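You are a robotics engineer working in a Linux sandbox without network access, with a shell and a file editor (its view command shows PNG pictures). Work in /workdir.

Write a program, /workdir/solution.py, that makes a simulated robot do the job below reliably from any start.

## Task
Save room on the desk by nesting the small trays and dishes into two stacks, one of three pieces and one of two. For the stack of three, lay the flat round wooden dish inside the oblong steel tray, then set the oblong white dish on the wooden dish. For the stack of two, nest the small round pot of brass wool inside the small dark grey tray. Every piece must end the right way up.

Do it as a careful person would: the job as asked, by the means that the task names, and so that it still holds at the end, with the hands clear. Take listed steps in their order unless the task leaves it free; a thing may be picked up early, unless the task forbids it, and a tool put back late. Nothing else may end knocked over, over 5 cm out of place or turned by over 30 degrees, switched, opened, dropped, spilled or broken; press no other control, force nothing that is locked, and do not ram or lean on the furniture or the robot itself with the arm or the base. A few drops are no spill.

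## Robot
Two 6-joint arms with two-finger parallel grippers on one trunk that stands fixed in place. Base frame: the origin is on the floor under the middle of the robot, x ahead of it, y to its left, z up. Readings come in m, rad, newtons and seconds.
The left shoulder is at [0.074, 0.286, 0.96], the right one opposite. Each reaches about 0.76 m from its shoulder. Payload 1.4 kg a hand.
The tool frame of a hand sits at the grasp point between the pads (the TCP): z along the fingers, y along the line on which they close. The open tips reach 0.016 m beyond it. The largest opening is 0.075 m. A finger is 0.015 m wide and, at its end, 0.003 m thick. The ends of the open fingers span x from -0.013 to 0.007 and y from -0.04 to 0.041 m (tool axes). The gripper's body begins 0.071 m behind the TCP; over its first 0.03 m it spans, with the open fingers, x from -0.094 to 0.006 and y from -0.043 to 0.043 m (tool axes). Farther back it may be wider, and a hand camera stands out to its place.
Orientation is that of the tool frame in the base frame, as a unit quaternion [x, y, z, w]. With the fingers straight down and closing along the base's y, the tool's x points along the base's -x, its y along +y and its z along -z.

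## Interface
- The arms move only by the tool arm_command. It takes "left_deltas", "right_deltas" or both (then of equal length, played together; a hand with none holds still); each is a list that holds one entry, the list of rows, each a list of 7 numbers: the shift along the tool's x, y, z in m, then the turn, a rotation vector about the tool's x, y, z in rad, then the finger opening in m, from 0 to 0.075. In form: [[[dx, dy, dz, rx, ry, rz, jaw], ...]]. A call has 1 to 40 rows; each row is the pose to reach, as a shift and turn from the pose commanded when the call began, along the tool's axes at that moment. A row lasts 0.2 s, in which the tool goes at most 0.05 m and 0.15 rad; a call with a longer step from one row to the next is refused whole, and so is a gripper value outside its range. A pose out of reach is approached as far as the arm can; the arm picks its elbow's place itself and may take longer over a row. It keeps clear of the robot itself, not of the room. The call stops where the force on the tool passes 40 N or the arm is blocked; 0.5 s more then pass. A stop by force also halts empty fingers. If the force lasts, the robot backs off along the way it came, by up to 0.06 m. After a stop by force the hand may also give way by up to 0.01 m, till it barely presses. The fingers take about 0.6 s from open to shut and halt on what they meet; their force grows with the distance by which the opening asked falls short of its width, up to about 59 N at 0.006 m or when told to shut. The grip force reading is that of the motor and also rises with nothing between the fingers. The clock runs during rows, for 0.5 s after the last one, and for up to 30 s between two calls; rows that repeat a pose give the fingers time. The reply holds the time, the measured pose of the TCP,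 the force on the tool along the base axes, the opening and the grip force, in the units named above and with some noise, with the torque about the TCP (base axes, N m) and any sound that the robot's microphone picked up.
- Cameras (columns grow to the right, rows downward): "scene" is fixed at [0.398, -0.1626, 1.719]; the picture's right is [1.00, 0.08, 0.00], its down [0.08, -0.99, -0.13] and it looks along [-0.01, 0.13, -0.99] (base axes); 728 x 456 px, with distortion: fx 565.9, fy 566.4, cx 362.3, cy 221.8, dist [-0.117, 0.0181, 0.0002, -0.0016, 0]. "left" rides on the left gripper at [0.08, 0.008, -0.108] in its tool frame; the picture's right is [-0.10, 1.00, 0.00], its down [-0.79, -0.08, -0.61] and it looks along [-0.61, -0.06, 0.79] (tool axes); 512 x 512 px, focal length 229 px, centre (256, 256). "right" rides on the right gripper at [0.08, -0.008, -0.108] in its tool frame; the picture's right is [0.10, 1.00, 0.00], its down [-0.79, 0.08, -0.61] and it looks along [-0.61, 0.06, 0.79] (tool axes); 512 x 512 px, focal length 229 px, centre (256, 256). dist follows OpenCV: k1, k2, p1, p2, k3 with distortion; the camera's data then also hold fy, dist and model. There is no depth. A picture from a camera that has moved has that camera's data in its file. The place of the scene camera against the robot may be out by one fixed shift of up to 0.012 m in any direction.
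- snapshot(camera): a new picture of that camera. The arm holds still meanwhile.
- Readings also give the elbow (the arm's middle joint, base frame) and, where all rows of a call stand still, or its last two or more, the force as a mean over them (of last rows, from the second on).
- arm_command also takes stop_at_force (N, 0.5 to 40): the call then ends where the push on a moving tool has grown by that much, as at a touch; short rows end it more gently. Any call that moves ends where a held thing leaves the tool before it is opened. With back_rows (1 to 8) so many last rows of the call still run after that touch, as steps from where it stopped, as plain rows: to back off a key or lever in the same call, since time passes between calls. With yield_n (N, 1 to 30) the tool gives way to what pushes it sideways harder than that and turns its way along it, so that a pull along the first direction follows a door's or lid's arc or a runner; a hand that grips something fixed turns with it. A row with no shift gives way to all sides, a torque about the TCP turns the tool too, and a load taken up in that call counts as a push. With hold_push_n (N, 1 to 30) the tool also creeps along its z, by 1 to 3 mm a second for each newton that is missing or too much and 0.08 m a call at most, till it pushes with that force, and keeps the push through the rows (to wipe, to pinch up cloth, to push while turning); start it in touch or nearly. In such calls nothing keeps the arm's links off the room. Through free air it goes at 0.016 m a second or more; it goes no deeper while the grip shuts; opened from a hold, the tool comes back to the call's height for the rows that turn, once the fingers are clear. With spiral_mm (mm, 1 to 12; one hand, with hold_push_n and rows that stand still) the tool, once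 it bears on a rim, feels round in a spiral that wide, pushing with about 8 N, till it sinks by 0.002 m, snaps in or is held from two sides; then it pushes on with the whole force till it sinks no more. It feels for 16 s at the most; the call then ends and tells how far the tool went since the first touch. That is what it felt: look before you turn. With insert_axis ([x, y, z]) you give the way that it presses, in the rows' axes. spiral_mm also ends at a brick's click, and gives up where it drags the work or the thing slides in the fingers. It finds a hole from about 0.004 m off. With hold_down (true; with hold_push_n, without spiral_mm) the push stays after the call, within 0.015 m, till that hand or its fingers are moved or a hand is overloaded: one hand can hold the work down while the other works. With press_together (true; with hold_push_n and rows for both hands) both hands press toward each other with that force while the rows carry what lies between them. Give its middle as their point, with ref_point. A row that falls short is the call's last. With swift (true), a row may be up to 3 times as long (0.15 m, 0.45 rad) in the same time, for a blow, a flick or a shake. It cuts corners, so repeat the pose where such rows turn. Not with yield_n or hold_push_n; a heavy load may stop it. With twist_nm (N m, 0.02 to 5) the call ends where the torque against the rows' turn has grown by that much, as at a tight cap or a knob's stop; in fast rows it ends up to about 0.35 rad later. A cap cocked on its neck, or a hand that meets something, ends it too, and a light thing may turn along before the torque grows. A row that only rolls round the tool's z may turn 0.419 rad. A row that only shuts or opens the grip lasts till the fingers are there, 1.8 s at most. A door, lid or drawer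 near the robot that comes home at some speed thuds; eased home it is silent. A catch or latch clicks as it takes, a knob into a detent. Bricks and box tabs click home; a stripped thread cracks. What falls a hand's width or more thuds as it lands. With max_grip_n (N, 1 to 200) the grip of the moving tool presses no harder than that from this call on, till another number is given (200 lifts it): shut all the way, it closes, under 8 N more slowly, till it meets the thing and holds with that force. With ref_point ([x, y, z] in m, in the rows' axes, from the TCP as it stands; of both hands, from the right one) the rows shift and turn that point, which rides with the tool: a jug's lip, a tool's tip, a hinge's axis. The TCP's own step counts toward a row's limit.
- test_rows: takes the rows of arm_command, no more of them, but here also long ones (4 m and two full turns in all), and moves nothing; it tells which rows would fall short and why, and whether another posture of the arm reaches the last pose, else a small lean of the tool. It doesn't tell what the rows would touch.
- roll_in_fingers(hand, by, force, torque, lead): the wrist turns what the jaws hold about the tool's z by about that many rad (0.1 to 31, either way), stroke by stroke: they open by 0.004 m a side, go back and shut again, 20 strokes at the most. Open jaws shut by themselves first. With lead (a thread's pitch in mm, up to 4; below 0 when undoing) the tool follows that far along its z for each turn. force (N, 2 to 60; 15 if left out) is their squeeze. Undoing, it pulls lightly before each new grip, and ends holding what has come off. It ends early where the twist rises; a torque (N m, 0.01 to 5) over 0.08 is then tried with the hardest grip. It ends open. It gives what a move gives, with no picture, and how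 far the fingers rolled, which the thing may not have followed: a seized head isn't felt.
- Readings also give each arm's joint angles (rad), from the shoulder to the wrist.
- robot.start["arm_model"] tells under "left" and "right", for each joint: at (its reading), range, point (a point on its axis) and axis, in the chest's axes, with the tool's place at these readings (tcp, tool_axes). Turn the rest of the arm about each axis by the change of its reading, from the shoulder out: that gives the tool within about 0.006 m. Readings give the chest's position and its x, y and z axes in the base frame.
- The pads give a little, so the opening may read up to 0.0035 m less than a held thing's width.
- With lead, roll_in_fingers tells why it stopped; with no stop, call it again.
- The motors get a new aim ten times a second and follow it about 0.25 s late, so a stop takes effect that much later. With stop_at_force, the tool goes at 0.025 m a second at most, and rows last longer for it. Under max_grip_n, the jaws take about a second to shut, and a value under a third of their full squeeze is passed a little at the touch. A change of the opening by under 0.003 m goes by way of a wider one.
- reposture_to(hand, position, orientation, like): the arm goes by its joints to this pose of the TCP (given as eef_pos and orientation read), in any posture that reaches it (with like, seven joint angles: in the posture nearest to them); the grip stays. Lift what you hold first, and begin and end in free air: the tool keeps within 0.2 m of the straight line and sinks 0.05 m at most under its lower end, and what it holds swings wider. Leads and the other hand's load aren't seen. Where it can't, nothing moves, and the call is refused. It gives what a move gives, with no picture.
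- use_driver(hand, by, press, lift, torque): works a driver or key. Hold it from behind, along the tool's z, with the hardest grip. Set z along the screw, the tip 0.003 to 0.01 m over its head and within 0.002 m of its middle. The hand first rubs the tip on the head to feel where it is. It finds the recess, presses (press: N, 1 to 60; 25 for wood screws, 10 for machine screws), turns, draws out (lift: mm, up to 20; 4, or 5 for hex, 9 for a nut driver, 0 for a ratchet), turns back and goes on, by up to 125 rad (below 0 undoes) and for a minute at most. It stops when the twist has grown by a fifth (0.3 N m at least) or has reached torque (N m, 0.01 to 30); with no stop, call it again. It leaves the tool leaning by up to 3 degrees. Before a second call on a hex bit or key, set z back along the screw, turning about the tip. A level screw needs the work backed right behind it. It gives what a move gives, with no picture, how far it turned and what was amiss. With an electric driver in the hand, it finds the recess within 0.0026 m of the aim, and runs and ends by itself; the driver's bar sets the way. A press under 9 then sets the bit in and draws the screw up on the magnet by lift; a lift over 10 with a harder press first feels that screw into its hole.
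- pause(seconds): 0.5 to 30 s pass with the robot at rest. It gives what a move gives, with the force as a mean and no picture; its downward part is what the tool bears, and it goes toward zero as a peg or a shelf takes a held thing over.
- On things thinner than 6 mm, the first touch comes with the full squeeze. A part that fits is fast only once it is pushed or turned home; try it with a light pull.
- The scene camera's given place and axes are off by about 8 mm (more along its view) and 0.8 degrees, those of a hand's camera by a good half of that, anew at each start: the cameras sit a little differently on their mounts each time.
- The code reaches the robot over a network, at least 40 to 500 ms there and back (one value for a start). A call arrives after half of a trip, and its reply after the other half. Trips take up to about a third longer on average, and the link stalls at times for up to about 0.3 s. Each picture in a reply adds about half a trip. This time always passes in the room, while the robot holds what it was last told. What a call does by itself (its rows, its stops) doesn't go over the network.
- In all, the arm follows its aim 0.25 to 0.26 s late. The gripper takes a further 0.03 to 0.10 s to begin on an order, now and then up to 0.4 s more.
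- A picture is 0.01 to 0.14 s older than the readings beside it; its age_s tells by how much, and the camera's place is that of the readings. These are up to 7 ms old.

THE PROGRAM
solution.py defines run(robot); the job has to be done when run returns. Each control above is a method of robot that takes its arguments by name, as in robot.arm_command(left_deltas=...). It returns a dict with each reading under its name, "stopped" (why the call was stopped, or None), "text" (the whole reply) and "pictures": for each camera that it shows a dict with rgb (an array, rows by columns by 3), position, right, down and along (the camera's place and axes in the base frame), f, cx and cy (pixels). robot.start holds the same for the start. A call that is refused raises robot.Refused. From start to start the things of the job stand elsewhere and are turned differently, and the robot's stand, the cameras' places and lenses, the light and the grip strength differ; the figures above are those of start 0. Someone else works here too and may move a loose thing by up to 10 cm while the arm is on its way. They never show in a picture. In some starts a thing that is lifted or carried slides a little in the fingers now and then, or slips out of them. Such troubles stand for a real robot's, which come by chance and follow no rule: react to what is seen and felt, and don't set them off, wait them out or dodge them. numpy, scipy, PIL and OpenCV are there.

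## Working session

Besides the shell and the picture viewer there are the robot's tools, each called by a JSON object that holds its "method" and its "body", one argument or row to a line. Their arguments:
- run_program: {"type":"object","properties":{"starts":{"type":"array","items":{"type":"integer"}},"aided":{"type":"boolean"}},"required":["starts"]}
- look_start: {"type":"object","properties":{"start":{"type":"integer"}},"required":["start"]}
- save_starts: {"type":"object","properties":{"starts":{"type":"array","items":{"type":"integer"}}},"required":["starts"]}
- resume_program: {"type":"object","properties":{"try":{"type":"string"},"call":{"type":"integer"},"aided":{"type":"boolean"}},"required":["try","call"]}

Start 0 reads:
t: 0.0
left_eef_pos: [0.2704, 0.0426, 0.9562]
left_orientation: [0.002, 1.0, 0.0, 0.003]
left_force: [-0.2, -0.4, -0.6]
left_wrist_torque: [0.0, -0.01, -0.04]
left_opening: 0.0751
left_finger_force: 0.0
left_joint angles: [0.794, 0.342, 0.0, 1.515, 1.278, 1.576, 0.791]
left_elbow: [0.1369, 0.2223, 1.21]
right_eef_pos: [0.3189, -0.231, 0.9553]
right_orientation: [0.0, 1.0, 0.004, -0.001]
right_force: [-0.8, -0.1, -0.5]
right_wrist_torque: [0.01, -0.01, -0.02]
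right_opening: 0.075
right_finger_force: 0.1
right_joint angles: [0.22, 0.152, 0.0, 1.761, 1.23, 1.562, 0.22]
right_elbow: [0.1183, -0.2854, 1.2207]
chest position: [0.0, -0.0002, 0.9603]
chest axes: [[1.0, 0.0, 0.0], [0.0, 1.0, 0.0], [0.0, 0.0, 1.0]]
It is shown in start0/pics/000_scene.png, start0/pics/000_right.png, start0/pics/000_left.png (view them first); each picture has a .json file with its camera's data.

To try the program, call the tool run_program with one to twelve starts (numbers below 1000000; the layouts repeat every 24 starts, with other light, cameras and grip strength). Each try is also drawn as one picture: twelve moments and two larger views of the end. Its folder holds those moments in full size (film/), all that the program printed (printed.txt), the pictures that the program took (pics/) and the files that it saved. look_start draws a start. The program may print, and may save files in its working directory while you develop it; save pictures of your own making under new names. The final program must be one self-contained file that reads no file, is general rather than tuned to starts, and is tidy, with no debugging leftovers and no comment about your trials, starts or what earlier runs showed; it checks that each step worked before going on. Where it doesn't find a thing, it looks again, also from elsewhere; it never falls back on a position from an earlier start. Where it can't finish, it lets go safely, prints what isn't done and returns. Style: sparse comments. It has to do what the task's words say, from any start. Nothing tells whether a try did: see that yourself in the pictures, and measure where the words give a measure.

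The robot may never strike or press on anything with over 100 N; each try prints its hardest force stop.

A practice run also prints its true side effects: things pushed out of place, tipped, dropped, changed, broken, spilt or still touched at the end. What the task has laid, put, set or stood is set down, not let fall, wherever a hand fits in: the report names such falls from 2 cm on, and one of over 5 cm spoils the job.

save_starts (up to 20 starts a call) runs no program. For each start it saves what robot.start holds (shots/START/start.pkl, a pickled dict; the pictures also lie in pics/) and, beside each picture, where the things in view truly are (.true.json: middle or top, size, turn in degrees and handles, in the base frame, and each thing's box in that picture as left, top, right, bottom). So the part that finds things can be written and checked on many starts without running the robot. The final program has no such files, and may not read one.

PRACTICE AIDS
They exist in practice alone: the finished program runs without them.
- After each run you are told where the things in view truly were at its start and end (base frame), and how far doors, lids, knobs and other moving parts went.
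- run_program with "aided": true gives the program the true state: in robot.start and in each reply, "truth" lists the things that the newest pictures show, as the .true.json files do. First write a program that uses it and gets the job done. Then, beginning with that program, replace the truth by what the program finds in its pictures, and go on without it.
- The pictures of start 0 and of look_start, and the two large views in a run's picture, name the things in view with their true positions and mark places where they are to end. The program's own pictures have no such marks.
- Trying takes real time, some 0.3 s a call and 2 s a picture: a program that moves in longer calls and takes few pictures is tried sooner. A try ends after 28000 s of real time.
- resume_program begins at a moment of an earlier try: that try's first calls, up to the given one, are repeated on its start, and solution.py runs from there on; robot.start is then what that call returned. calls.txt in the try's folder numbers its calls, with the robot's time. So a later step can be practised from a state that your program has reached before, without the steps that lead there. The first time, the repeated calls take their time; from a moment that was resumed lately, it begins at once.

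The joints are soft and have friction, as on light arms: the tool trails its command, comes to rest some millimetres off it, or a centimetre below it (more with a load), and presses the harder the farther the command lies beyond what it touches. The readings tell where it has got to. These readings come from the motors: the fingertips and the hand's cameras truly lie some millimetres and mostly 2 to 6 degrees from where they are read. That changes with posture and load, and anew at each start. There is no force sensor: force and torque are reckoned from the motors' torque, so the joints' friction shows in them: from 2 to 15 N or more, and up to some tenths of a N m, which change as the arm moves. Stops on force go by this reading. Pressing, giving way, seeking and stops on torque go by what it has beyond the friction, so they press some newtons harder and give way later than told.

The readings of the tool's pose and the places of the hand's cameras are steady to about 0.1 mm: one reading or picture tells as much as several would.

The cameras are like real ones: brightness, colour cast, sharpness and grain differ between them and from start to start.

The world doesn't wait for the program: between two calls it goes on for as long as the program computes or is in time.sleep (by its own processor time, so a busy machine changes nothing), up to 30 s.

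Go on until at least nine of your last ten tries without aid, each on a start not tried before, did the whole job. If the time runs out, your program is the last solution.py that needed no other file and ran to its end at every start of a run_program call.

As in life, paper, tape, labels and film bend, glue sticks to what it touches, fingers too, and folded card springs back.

```bash
cd /workdir && ls -laR . | head -50 && cat start0/pics/*.json; nproc; free -g; python3 -c "import cv2, scipy, numpy; print(cv2.__version__, scipy.__version__, numpy.__version__)"; python3 --version; pip list 2>/dev/null
```

```text
.:
total 16
drwxr-xr-x  4 agent agent 4096 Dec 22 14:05 .
drwxr-xr-x 22 root  root  4096 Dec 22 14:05 ..
drwxr-xr-x  2 agent agent 4096 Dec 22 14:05 pics
drwxr-xr-x  3 agent agent 4096 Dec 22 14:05 start0

./pics:
total 8
drwxr-xr-x 2 agent agent 4096 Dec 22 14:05 .
drwxr-xr-x 4 agent agent 4096 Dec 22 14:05 ..

./start0:
total 12
drwxr-xr-x 3 agent agent 4096 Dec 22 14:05 .
drwxr-xr-x 4 agent agent 4096 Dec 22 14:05 ..
drwxr-xr-x 2 agent agent 4096 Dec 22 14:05 pics

./start0/pics:
total 1168
drwxr-xr-x 2 agent agent   4096 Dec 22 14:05 .
drwxr-xr-x 3 agent agent   4096 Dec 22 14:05 ..
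-rw-r--r-- 1 agent agent    199 Jan  1  1970 000_left.json
-rw-r--r-- 1 agent agent 347929 Jan  1  1970 000_left.png
-rw-r--r-- 1 agent agent    197 Jan  1  1970 000_right.json
-rw-r--r-- 1 agent agent 370495 Jan  1  1970 000_right.png
-rw-r--r-- 1 agent agent    274 Jan  1  1970 000_scene.json
-rw-r--r-- 1 agent agent 453461 Jan  1  1970 000_scene.png
{"position": [0.1905, 0.051, 1.0626], "right": [0.0994, 0.9951, -0.0003], "down": [0.7822, -0.0779, 0.6181], "along": [0.6151, -0.0615, -0.7861], "f": 229.0, "cx": 256.0, "cy": 256.0, "age_s": 0.028}{"position": [0.2392, -0.2397, 1.0622], "right": [-0.0996, 0.995, 0.0076], "down": [0.7876, 0.0742, 0.6117], "along": [0.6081, 0.0668, -0.791], "f": 229.0, "cx": 256.0, "cy": 256.0, "age_s": 0.052}{"position": [0.398, -0.1626, 1.719], "right": [0.9965, 0.0841, 0.0], "down": [0.0834, -0.9881, -0.1296], "along": [-0.0109, 0.1291, -0.9916], "f": 565.9, "cx": 362.3, "cy": 221.8, "fy": 566.4, "dist": [-0.117, 0.0181, 0.0002, -0.0016, 0], "model": "radial", "age_s": 0.075}2
               total        used        free      shared  buff/cache   available
Mem:               3           0           3           0           0           3
Swap:              0           0           0
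4.12.0 1.16.1 2.3.5
Python 3.13.15
```

View /workdir/start0/pics/000_scene.png

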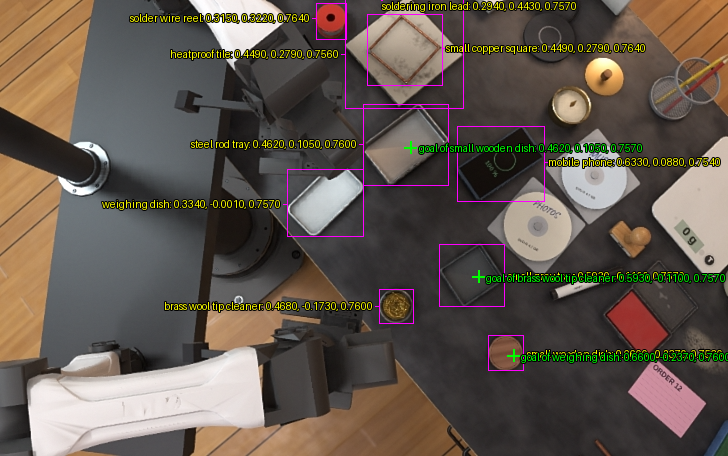

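View /workdir/start0/pics/000_right.png

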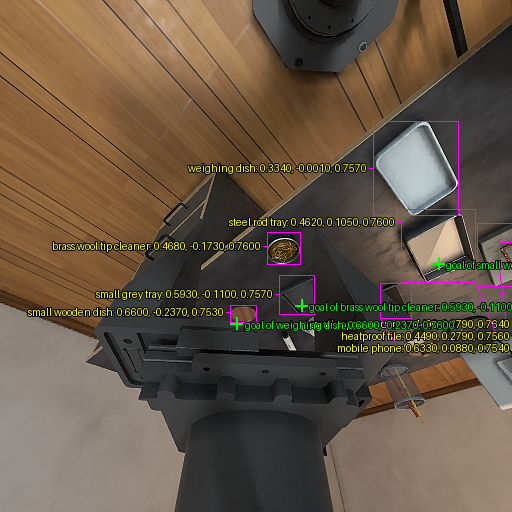

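View /workdir/start0/pics/000_left.png

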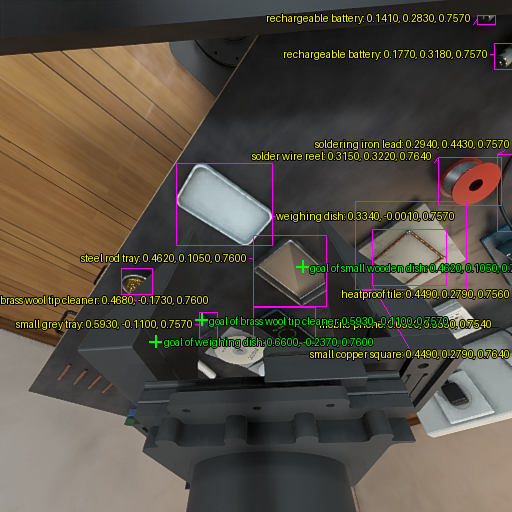

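{"method": "save_starts", "body": {
  "starts": [0,1,2,3,4,5,6,7,8,9,10,11,12,13,14,15,16,17,18,19]
}}

```text
shots/0: start.pkl, pics/000_scene.true.json, pics/000_right.true.json, pics/000_left.true.json
shots/1: start.pkl, pics/000_scene.true.json, pics/000_right.true.json, pics/000_left.true.json
shots/2: start.pkl, pics/000_scene.true.json, pics/000_right.true.json, pics/000_left.true.json
shots/3: start.pkl, pics/000_scene.true.json, pics/000_right.true.json, pics/000_left.true.json
shots/4: start.pkl, pics/000_scene.true.json, pics/000_right.true.json, pics/000_left.true.json
shots/5: start.pkl, pics/000_scene.true.json, pics/000_right.true.json, pics/000_left.true.json
shots/6: start.pkl, pics/000_scene.true.json, pics/000_right.true.json, pics/000_left.true.json
shots/7: start.pkl, pics/000_scene.true.json, pics/000_right.true.json, pics/000_left.true.json
shots/8: start.pkl, pics/000_scene.true.json, pics/000_right.true.json, pics/000_left.true.json
shots/9: start.pkl, pics/000_scene.true.json, pics/000_right.true.json, pics/000_left.true.json
shots/10: start.pkl, pics/000_scene.true.json, pics/000_right.true.json, pics/000_left.true.json
shots/11: start.pkl, pics/000_scene.true.json, pics/000_right.true.json, pics/000_left.true.json
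shots/12: start.pkl, pics/000_scene.true.json, pics/000_right.true.json, pics/000_left.true.json
shots/13: start.pkl, pics/000_scene.true.json, pics/000_right.true.json, pics/000_left.true.json
shots/14: start.pkl, pics/000_scene.true.json, pics/000_right.true.json, pics/000_left.true.json
shots/15: start.pkl, pics/000_scene.true.json, pics/000_right.true.json, pics/000_left.true.json
shots/16: start.pkl, pics/000_scene.true.json, pics/000_right.true.json, pics/000_left.true.json
shots/17: start.pkl, pics/000_scene.true.json, pics/000_right.true.json, pics/000_left.true.json
shots/18: start.pkl, pics/000_scene.true.json, pics/000_right.true.json, pics/000_left.true.json
shots/19: start.pkl, pics/000_scene.true.json, pics/000_right.true.json, pics/000_left.true.json
```

{"method": "save_starts", "body": {
  "starts": [20,21,22,23,24,25,26,27,28,29,30,31,32,33,34,35,36,37,38,39]
}}

```text
shots/20: start.pkl, pics/000_scene.true.json, pics/000_right.true.json, pics/000_left.true.json
shots/21: start.pkl, pics/000_scene.true.json, pics/000_right.true.json, pics/000_left.true.json
shots/22: start.pkl, pics/000_scene.true.json, pics/000_right.true.json, pics/000_left.true.json
shots/23: start.pkl, pics/000_scene.true.json, pics/000_right.true.json, pics/000_left.true.json
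shots/24: start.pkl, pics/000_scene.true.json, pics/000_right.true.json, pics/000_left.true.json
shots/25: start.pkl, pics/000_scene.true.json, pics/000_right.true.json, pics/000_left.true.json
shots/26: start.pkl, pics/000_scene.true.json, pics/000_right.true.json, pics/000_left.true.json
shots/27: start.pkl, pics/000_scene.true.json, pics/000_right.true.json, pics/000_left.true.json
shots/28: start.pkl, pics/000_scene.true.json, pics/000_right.true.json, pics/000_left.true.json
shots/29: start.pkl, pics/000_scene.true.json, pics/000_right.true.json, pics/000_left.true.json
shots/30: start.pkl, pics/000_scene.true.json, pics/000_right.true.json, pics/000_left.true.json
shots/31: start.pkl, pics/000_scene.true.json, pics/000_right.true.json, pics/000_left.true.json
shots/32: start.pkl, pics/000_scene.true.json, pics/000_right.true.json, pics/000_left.true.json
shots/33: start.pkl, pics/000_scene.true.json, pics/000_right.true.json, pics/000_left.true.json
shots/34: start.pkl, pics/000_scene.true.json, pics/000_right.true.json, pics/000_left.true.json
shots/35: start.pkl, pics/000_scene.true.json, pics/000_right.true.json, pics/000_left.true.json
shots/36: start.pkl, pics/000_scene.true.json, pics/000_right.true.json, pics/000_left.true.json
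shots/37: start.pkl, pics/000_scene.true.json, pics/000_right.true.json, pics/000_left.true.json
shots/38: start.pkl, pics/000_scene.true.json, pics/000_right.true.json, pics/000_left.true.json
shots/39: start.pkl, pics/000_scene.true.json, pics/000_right.true.json, pics/000_left.true.json
```

```bash
cd /workdir && ls shots/0 shots/0/pics && python3 -c "
import json,pickle
print(json.dumps(json.load(open('shots/0/pics/000_scene.true.json'))))
s=pickle.load(open('shots/0/start.pkl','rb'))
for k,v in s.items():
    if k=='pictures':
        for c,p in v.items(): print(c,{a:(b if a!='rgb' else b.shape) for a,b in p.items()})
    else: print(k,repr(v))
"
```

```text
shots/0:
pics
start.pkl

shots/0/pics:
000_left.json
000_left.png
000_left.true.json
000_right.json
000_right.png
000_right.true.json
000_scene.json
000_scene.png
000_scene.true.json
{"time_s": 0.0, "things": [{"name": "small wooden dish", "centre": [0.66, -0.237, 0.753], "size": [0.058, 0.058, 0.007], "yaw": 16.0, "tilt": 0, "foot_top_z": [0.75, 0.757], "box": [488, 335, 523, 370]}, {"name": "steel rod tray", "centre": [0.462, 0.105, 0.76], "size": [0.13, 0.085, 0.02], "yaw": -138.0, "tilt": 0, "foot_top_z": [0.75, 0.77], "box": [363, 104, 448, 185]}, {"name": "weighing dish", "centre": [0.334, -0.001, 0.757], "size": [0.125, 0.07, 0.014], "yaw": -131.0, "tilt": 0, "foot_top_z": [0.75, 0.764], "box": [287, 169, 363, 236]}, {"name": "brass wool tip cleaner", "centre": [0.468, -0.173, 0.76], "size": [0.056, 0.055, 0.02], "yaw": -21.0, "tilt": 0, "foot_top_z": [0.75, 0.77], "box": [379, 289, 413, 323]}, {"name": "small grey tray", "centre": [0.593, -0.11, 0.757], "size": [0.085, 0.075, 0.014], "yaw": -142.0, "tilt": 0, "foot_top_z": [0.75, 0.764], "box": [439, 244, 504, 306]}, {"name": "rechargeable battery", "centre":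 [0.141, 0.283, 0.757], "size": [0.05, 0.014, 0.014], "yaw": -45.0, "tilt": 0, "foot_top_z": [0.75, 0.764]}, {"name": "solder wire reel", "centre": [0.315, 0.322, 0.764], "size": [0.054, 0.053, 0.028], "yaw": -45.0, "tilt": 0, "foot_top_z": [0.75, 0.778], "box": [316, 3, 346, 39]}, {"name": "rechargeable battery", "centre": [0.177, 0.318, 0.757], "size": [0.05, 0.014, 0.014], "yaw": -45.0, "tilt": 0, "foot_top_z": [0.75, 0.764]}, {"name": "small copper square", "centre": [0.449, 0.279, 0.764], "size": [0.095, 0.095, 0.005], "yaw": -37.0, "tilt": 0, "foot_top_z": [0.762, 0.767], "box": [367, 14, 442, 85]}, {"name": "heatproof tile", "centre": [0.449, 0.279, 0.756], "size": [0.15, 0.15, 0.012], "yaw": -45.0, "tilt": 0, "foot_top_z": [0.75, 0.762], "box": [345, -3, 463, 108]}, {"name": "mobile phone", "centre": [0.633, 0.088, 0.754], "size": [0.07, 0.146, 0.008], "yaw": -52.0, "tilt": 0, "foot_top_z": [0.75, 0.758], "box": [457, 126, 544, 201]}, {"name": "soldering iron lead", "centre": [0.294, 0.443, 0.757], "corners": [[0.402, 0.536, 0.763], [0.199, 0.48, 0.752], [0.226, 0.393, 0.752], [0.397, 0.416, 0.788]], "top_z": 0.789, "box": [277, -26, 378, -1]}]}
stopped None
text 't: 0.0\nleft_eef_pos: [0.2704, 0.0426, 0.9562]\nleft_orientation: [0.002, 1.0, 0.0, 0.003]\nleft_force: [-0.2, -0.4, -0.6]\nleft_wrist_torque: [0.0, -0.01, -0.04]\nleft_opening: 0.0751\nleft_finger_force: 0.0\nleft_joint angles: [0.794, 0.342, 0.0, 1.515, 1.278, 1.576, 0.791]\nleft_elbow: [0.1369, 0.2223, 1.21]\nright_eef_pos: [0.3189, -0.231, 0.9553]\nright_orientation: [0.0, 1.0, 0.004, -0.001]\nright_force: [-0.8, -0.1, -0.5]\nright_wrist_torque: [0.01, -0.01, -0.02]\nright_opening: 0.075\nright_finger_force: 0.1\nright_joint angles: [0.22, 0.152, 0.0, 1.761, 1.23, 1.562, 0.22]\nright_elbow: [0.1183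, -0.2854, 1.2207]\nchest position: [0.0, -0.0002, 0.9603]\nchest axes: [[1.0, 0.0, 0.0], [0.0, 1.0, 0.0], [0.0, 0.0, 1.0]]'
t 0.0
left_eef_pos [0.2704, 0.0426, 0.9562]
left_orientation [0.002, 1.0, 0.0, 0.003]
left_force [-0.2, -0.4, -0.6]
left_wrist_torque [0.0, -0.01, -0.04]
left_opening 0.0751
left_finger_force 0.0
left_joint angles [0.794, 0.342, 0.0, 1.515, 1.278, 1.576, 0.791]
left_elbow [0.1369, 0.2223, 1.21]
right_eef_pos [0.3189, -0.231, 0.9553]
right_orientation [0.0, 1.0, 0.004, -0.001]
right_force [-0.8, -0.1, -0.5]
right_wrist_torque [0.01, -0.01, -0.02]
right_opening 0.075
right_finger_force 0.1
right_joint angles [0.22, 0.152, 0.0, 1.761, 1.23, 1.562, 0.22]
right_elbow [0.1183, -0.2854, 1.2207]
chest position [0.0, -0.0002, 0.9603]
chest axes [[1.0, 0.0, 0.0], [0.0, 1.0, 0.0], [0.0, 0.0, 1.0]]
scene {'position': array([ 0.398 , -0.1626,  1.719 ]), 'right': array([0.9965, 0.0841, 0.    ]), 'down': array([ 0.0834, -0.9881, -0.1296]), 'along': array([-0.0109,  0.1291, -0.9916]), 'f': 565.9, 'cx': 362.3, 'cy': 221.8, 'fy': 566.4, 'dist': array([-0.117 ,  0.0181,  0.0002, -0.0016,  0.    ]), 'model': 'radial', 'age_s': 0.075, 'rgb': (456, 728, 3)}
right {'position': array([ 0.2392, -0.2397,  1.0622]), 'right': array([-0.0996,  0.995 ,  0.0076]), 'down': array([0.7876, 0.0742, 0.6117]), 'along': array([ 0.6081,  0.0668, -0.791 ]), 'f': 229.0, 'cx': 256.0, 'cy': 256.0, 'age_s': 0.052, 'rgb': (512, 512, 3)}
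left {'position': array([0.1905, 0.051 , 1.0626]), 'right': array([ 9.940e-02,  9.951e-01, -3.000e-04]), 'down': array([ 0.7822, -0.0779,  0.6181]), 'along': array([ 0.6151, -0.0615, -0.7861]), 'f': 229.0, 'cx': 256.0, 'cy': 256.0, 'age_s': 0.028, 'rgb': (512, 512, 3)}
arm_model {'left': {'at': [0.79395, 0.34278, 0.0, 1.51564, 1.27793, 1.57533, 0.79011], 'range': [[-2.58309, 3.01942], [-1.53589, 2.05949], [0.0, 0.0], [0.03491, 3.05433], [-1.53589, 1.53589], [0.03491, 3.10669], [-2.05949, 2.05949]], 'point': [[0.06, 0.3, -0.0409], [0.074, 0.2857, 0.0], [0.074, 0.2857, 0.0], [0.1362, 0.2225, 0.2486], [0.3129, 0.0428, 0.2367], [0.3408, 0.0144, 0.1629], [0.3134, 0.0425, 0.1274]], 'axis': [[0.0, 0.0, -1.0], [0.7131, 0.7011, 0.0], [0.0, 0.0, 0.0], [0.7131, 0.7011, 0.0], [0.7131, 0.7011, 0.0], [0.7011, -0.7131, 0.0053], [-0.007, 0.0006, 1.0]], 'slides': [False, False, False, False, False, False, False], 'tcp': [0.2703, 0.0426, -0.0039], 'tool_axes': [[-1.0, 0.0038, -0.007], [0.0038, 1.0, -0.0005], [0.007, -0.0006, -1.0]]}, 'right': {'at': [0.22044, 0.15115, 0.0, 1.76069, 1.22976, 1.56277, 0.21991], 'range': [[-2.58309, 3.01942], [-1.53589, 2.05949], [0.0, 0.0], [0.03491, 3.05433], [-1.53589, 1.53589], [0.03491, 3.10669], [-2.05949, 2.05949]], 'point': [[0.06, -0.3, -0.0409], [0.0795, -0.2956, 0.0], [0.0795, -0.2956, 0.0], [0.1183, -0.2869, 0.261], [0.3632, -0.2321, 0.2356], [0.4018, -0.2234, 0.1616], [0.3631, -0.2318, 0.1263]], 'axis': [[0.0, 0.0, 1.0], [-0.2186, 0.9758, 0.0], [0.0, 0.0, 0.0], [-0.2186, 0.9758, 0.0], [-0.2186, 0.9758, 0.0], [-0.9758, -0.2186, 0.0001], [-0.0019, 0.0078, -1.0]], 'slides': [False, False, False, False, False, False, False], 'tcp': [0.3189, -0.2308, -0.0046], 'tool_axes': [[-1.0, -0.0004, 0.0019], [-0.0004, 1.0, 0.0078], [-0.0019, 0.0078, -1.0]]}}
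```

```bash
cd /workdir && mkdir -p viz && cat > tools_sheet.py <<'E'
import cv2, numpy as np, sys
def sheet(paths, cols, out, scale=1.0, labels=None):
    ims=[]
    for i,p in enumerate(paths):
        im=cv2.imread(p) if isinstance(p,str) else p.copy()
        if scale!=1: im=cv2.resize(im,None,fx=scale,fy=scale,interpolation=cv2.INTER_AREA if scale<1 else cv2.INTER_CUBIC)
        if labels: cv2.putText(im,str(labels[i]),(4,18),0,0.6,(0,255,255),2)
        ims.append(im)
    h=max(i.shape[0] for i in ims); w=max(i.shape[1] for i in ims)
    rows=(len(ims)+cols-1)//cols
    S=np.zeros((rows*h,cols*w,3),np.uint8)
    for k,im in enumerate(ims):
        S[k//cols*h:k//cols*h+im.shape[0],k%cols*w:k%cols*w+im.shape[1]]=im
    cv2.imwrite(out,S)
E
python3 -c "
from tools_sheet import sheet
for k in range(4):
    r=range(6*k,6*k+6)
    sheet([f'shots/{i}/pics/000_scene.png' for i in r],2,f'viz/s{k}.jpg',1,list(r))
import json,pickle
N=['small wooden dish','steel rod tray','weighing dish','brass wool tip cleaner','small grey tray']
for i in range(40):
    T={}
    for c in ['left','right','scene']:
        for t in json.load(open(f'shots/{i}/pics/000_{c}.true.json'))['things']: T[t['name']]=t
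    s=pickle.load(open(f'shots/{i}/start.pkl','rb'))
    print(i,' | '.join(f\"{T[n]['centre'][:2]} {T[n]['yaw']:.0f}\" if n in T else '--' for n in N), T[N[1]]['foot_top_z'])
    if i<26: print('      ',[T[n]['size'] for n in N if n in T], s['scene']['position'] if 'scene' in s else None)
"
```

```text
0 [0.66, -0.237] 16 | [0.462, 0.105] -138 | [0.334, -0.001] -131 | [0.468, -0.173] -21 | [0.593, -0.11] -142 [0.75, 0.77]
       [[0.058, 0.058, 0.007], [0.13, 0.085, 0.02], [0.125, 0.07, 0.014], [0.056, 0.055, 0.02], [0.085, 0.075, 0.014]] None
1 [0.504, -0.225] 167 | [0.486, 0.09] -139 | [0.296, 0.142] -5 | [0.338, -0.056] -119 | [0.589, -0.107] -158 [0.75, 0.77]
       [[0.058, 0.058, 0.007], [0.13, 0.085, 0.02], [0.125, 0.07, 0.014], [0.056, 0.055, 0.02], [0.085, 0.075, 0.014]] None
2 [0.578, -0.295] -143 | [0.45, 0.078] 41 | [0.308, -0.039] -26 | [0.481, -0.181] -168 | [0.566, -0.088] -147 [0.75, 0.77]
       [[0.058, 0.058, 0.007], [0.13, 0.085, 0.02], [0.125, 0.07, 0.014], [0.056, 0.055, 0.02], [0.085, 0.075, 0.014]] None
3 [0.527, -0.228] -22 | [0.417, 0.092] -45 | [0.312, 0.063] 137 | [0.4, -0.144] -75 | [0.595, -0.132] -47 [0.75, 0.77]
       [[0.058, 0.058, 0.007], [0.13, 0.085, 0.02], [0.125, 0.07, 0.014], [0.056, 0.055, 0.02], [0.085, 0.075, 0.014]] None
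4 [0.67, -0.202] -106 | [0.532, 0.054] 145 | [0.332, 0.075] -144 | [0.462, -0.093] 35 | [0.606, -0.111] 166 [0.75, 0.77]
       [[0.058, 0.058, 0.007], [0.13, 0.085, 0.02], [0.125, 0.07, 0.014], [0.056, 0.055, 0.02], [0.085, 0.075, 0.014]] None
5 [0.578, -0.24] -175 | [0.453, 0.127] -45 | [0.285, 0.083] 91 | [0.496, -0.116] -57 | [0.552, -0.009] -18 [0.75, 0.77]
       [[0.058, 0.058, 0.007], [0.13, 0.085, 0.02], [0.125, 0.07, 0.014], [0.056, 0.055, 0.02], [0.085, 0.075, 0.014]] None
6 [0.604, -0.16] -88 | [0.559, 0.092] -45 | [0.407, 0.197] -145 | [0.501, -0.013] 134 | [0.686, -0.049] -45 [0.75, 0.77]
       [[0.058, 0.058, 0.007], [0.13, 0.085, 0.02], [0.125, 0.07, 0.014], [0.056, 0.055, 0.02], [0.085, 0.075, 0.014]] None
7 [0.601, -0.232] 72 | [0.48, 0.067] 153 | [0.327, 0.116] -153 | [0.502, -0.177] 21 | [0.607, -0.061] -74 [0.75, 0.77]
       [[0.058, 0.058, 0.007], [0.13, 0.085, 0.02], [0.125, 0.07, 0.014], [0.056, 0.055, 0.02], [0.085, 0.075, 0.014]] None
8 [0.598, -0.205] -125 | [0.396, 0.082] 152 | [0.243, 0.048] 119 | [0.362, -0.076] -157 | [0.531, -0.103] 20 [0.75, 0.77]
       [[0.058, 0.058, 0.007], [0.13, 0.085, 0.02], [0.125, 0.07, 0.014], [0.056, 0.055, 0.02], [0.085, 0.075, 0.014]] None
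9 [0.581, -0.202] 9 | [0.488, 0.092] -45 | [0.374, 0.03] -129 | [0.511, -0.11] -93 | [0.621, -0.079] -33 [0.75, 0.77]
       [[0.058, 0.058, 0.007], [0.13, 0.085, 0.02], [0.125, 0.07, 0.014], [0.056, 0.055, 0.02], [0.085, 0.075, 0.014]] None
10 [0.581, -0.162] 93 | [0.434, 0.031] -131 | [0.262, 0.122] 63 | [0.493, -0.073] 95 | [0.588, -0.027] 145 [0.75, 0.77]
       [[0.058, 0.058, 0.007], [0.13, 0.085, 0.02], [0.125, 0.07, 0.014], [0.056, 0.055, 0.02], [0.085, 0.075, 0.014]] None
11 [0.598, -0.23] -57 | [0.445, 0.12] -44 | [0.284, 0.109] -38 | [0.544, -0.151] -45 | [0.572, -0.039] 145 [0.75, 0.77]
       [[0.058, 0.058, 0.007], [0.13, 0.085, 0.02], [0.125, 0.07, 0.014], [0.056, 0.055, 0.02], [0.085, 0.075, 0.014]] None
12 [0.556, -0.24] -70 | [0.496, 0.113] -130 | [0.281, 0.105] -36 | [0.416, -0.119] -146 | [0.549, -0.071] 115 [0.75, 0.77]
       [[0.058, 0.058, 0.007], [0.13, 0.085, 0.02], [0.125, 0.07, 0.014], [0.056, 0.055, 0.02], [0.085, 0.075, 0.014]] None
13 [0.552, -0.177] -56 | [0.438, 0.106] -144 | [0.264, 0.153] -13 | [0.496, -0.06] -19 | [0.615, -0.049] -45 [0.75, 0.77]
       [[0.058, 0.058, 0.007], [0.13, 0.085, 0.02], [0.125, 0.07, 0.014], [0.056, 0.055, 0.02], [0.085, 0.075, 0.014]] None
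14 [0.634, -0.255] 102 | [0.499, 0.085] 127 | [0.332, 0.0] 127 | [0.486, -0.149] -119 | [0.577, -0.028] -145 [0.75, 0.77]
       [[0.058, 0.058, 0.007], [0.13, 0.085, 0.02], [0.125, 0.07, 0.014], [0.056, 0.055, 0.02], [0.085, 0.075, 0.014]] None
15 [0.577, -0.198] -104 | [0.521, 0.045] 164 | [0.369, 0.163] -118 | [0.411, -0.053] 173 | [0.651, -0.085] -45 [0.75, 0.77]
       [[0.058, 0.058, 0.007], [0.13, 0.085, 0.02], [0.125, 0.07, 0.014], [0.056, 0.055, 0.02], [0.085, 0.075, 0.014]] None
16 [0.663, -0.187] 155 | [0.54, 0.156] -128 | [0.382, 0.085] 169 | [0.583, -0.119] 74 | [0.552, -0.01] 48 [0.75, 0.77]
       [[0.058, 0.058, 0.007], [0.13, 0.085, 0.02], [0.125, 0.07, 0.014], [0.056, 0.055, 0.02], [0.085, 0.075, 0.014]] None
17 [0.518, -0.252] 4 | [0.482, 0.11] -146 | [0.264, 0.021] -113 | [0.459, -0.166] -63 | [0.538, -0.093] 40 [0.75, 0.77]
       [[0.058, 0.058, 0.007], [0.13, 0.085, 0.02], [0.125, 0.07, 0.014], [0.056, 0.055, 0.02], [0.085, 0.075, 0.014]] None
18 [0.583, -0.192] -111 | [0.51, 0.091] 137 | [0.317, 0.163] 165 | [0.458, -0.127] -4 | [0.637, -0.087] -143 [0.75, 0.77]
       [[0.058, 0.058, 0.007], [0.13, 0.085, 0.02], [0.125, 0.07, 0.014], [0.056, 0.055, 0.02], [0.085, 0.075, 0.014]] None
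19 [0.624, -0.2] -138 | [0.535, 0.01] -52 | [0.351, 0.109] 162 | [0.476, -0.09] -171 | [0.64, -0.083] 137 [0.75, 0.77]
       [[0.058, 0.058, 0.007], [0.13, 0.085, 0.02], [0.125, 0.07, 0.014], [0.056, 0.055, 0.02], [0.085, 0.075, 0.014]] None
20 [0.586, -0.209] -51 | [0.491, 0.097] -48 | [0.347, 0.03] 39 | [0.506, -0.129] -167 | [0.593, -0.004] 137 [0.75, 0.77]
       [[0.058, 0.058, 0.007], [0.13, 0.085, 0.02], [0.125, 0.07, 0.014], [0.056, 0.055, 0.02], [0.085, 0.075, 0.014]] None
21 [0.572, -0.172] 42 | [0.485, 0.059] 136 | [0.301, 0.097] -36 | [0.487, -0.081] 122 | [0.587, -0.04] 159 [0.75, 0.77]
       [[0.058, 0.058, 0.007], [0.13, 0.085, 0.02], [0.125, 0.07, 0.014], [0.056, 0.055, 0.02], [0.085, 0.075, 0.014]] None
22 [0.511, -0.184] 130 | [0.458, 0.089] -48 | [0.235, 0.151] -127 | [0.386, -0.006] -50 | [0.535, -0.052] 5 [0.75, 0.77]
       [[0.058, 0.058, 0.007], [0.13, 0.085, 0.02], [0.125, 0.07, 0.014], [0.056, 0.055, 0.02], [0.085, 0.075, 0.014]] None
23 [0.661, -0.24] 37 | [0.53, 0.091] 54 | [0.346, 0.104] 130 | [0.521, -0.194] 149 | [0.597, -0.063] -36 [0.75, 0.77]
       [[0.058, 0.058, 0.007], [0.13, 0.085, 0.02], [0.125, 0.07, 0.014], [0.056, 0.055, 0.02], [0.085, 0.075, 0.014]] None
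24 [0.66, -0.237] 16 | [0.462, 0.105] -138 | [0.334, -0.001] -131 | [0.468, -0.173] -21 | [0.593, -0.11] -142 [0.75, 0.77]
       [[0.058, 0.058, 0.007], [0.13, 0.085, 0.02], [0.125, 0.07, 0.014], [0.056, 0.055, 0.02], [0.085, 0.075, 0.014]] None
25 [0.503, -0.225] 167 | [0.486, 0.09] -139 | [0.296, 0.142] -5 | [0.338, -0.057] -119 | [0.589, -0.107] -158 [0.75, 0.77]
       [[0.058, 0.058, 0.007], [0.13, 0.085, 0.02], [0.125, 0.07, 0.014], [0.056, 0.055, 0.02], [0.085, 0.075, 0.014]] None
26 [0.578, -0.295] -143 | [0.45, 0.078] 41 | [0.308, -0.039] -26 | [0.481, -0.181] -168 | [0.566, -0.088] -147 [0.75, 0.77]
27 [0.527, -0.228] -22 | [0.417, 0.092] -45 | [0.312, 0.063] 137 | [0.4, -0.144] -75 | [0.595, -0.132] -47 [0.75, 0.77]
28 [0.67, -0.201] -106 | [0.532, 0.054] 145 | [0.332, 0.075] -144 | [0.462, -0.092] 35 | [0.606, -0.111] 166 [0.75, 0.77]
29 [0.578, -0.24] -175 | [0.453, 0.127] -45 | [0.285, 0.083] 91 | [0.496, -0.116] -57 | [0.552, -0.009] -18 [0.75, 0.77]
30 [0.604, -0.16] -88 | [0.559, 0.092] -45 | [0.407, 0.197] -145 | [0.501, -0.013] 134 | [0.686, -0.049] -45 [0.75, 0.77]
31 [0.601, -0.232] 72 | [0.48, 0.067] 153 | [0.327, 0.116] -153 | [0.502, -0.177] 21 | [0.607, -0.061] -74 [0.75, 0.77]
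32 [0.598, -0.205] -125 | [0.396, 0.082] 152 | [0.243, 0.048] 119 | [0.362, -0.076] -157 | [0.531, -0.103] 20 [0.75, 0.77]
33 [0.581, -0.202] 9 | [0.488, 0.092] -45 | [0.374, 0.03] -129 | [0.511, -0.11] -93 | [0.621, -0.079] -33 [0.75, 0.77]
34 [0.581, -0.163] 93 | [0.434, 0.031] -131 | [0.262, 0.122] 63 | [0.493, -0.073] 95 | [0.588, -0.027] 145 [0.75, 0.77]
35 [0.598, -0.23] -57 | [0.445, 0.12] -44 | [0.284, 0.109] -38 | [0.544, -0.151] -45 | [0.572, -0.039] 145 [0.75, 0.77]
36 [0.556, -0.24] -70 | [0.496, 0.113] -130 | [0.281, 0.105] -36 | [0.416, -0.119] -146 | [0.549, -0.071] 115 [0.75, 0.77]
37 [0.552, -0.177] -56 | [0.438, 0.106] -144 | [0.264, 0.154] -13 | [0.496, -0.06] -19 | [0.615, -0.049] -45 [0.75, 0.77]
38 [0.634, -0.255] 102 | [0.499, 0.085] 127 | [0.332, 0.0] 127 | [0.486, -0.149] -119 | [0.577, -0.028] -145 [0.75, 0.77]
39 [0.577, -0.198] -104 | [0.521, 0.045] 164 | [0.369, 0.163] -118 | [0.411, -0.053] 173 | [0.651, -0.085] -45 [0.75, 0.77]
```

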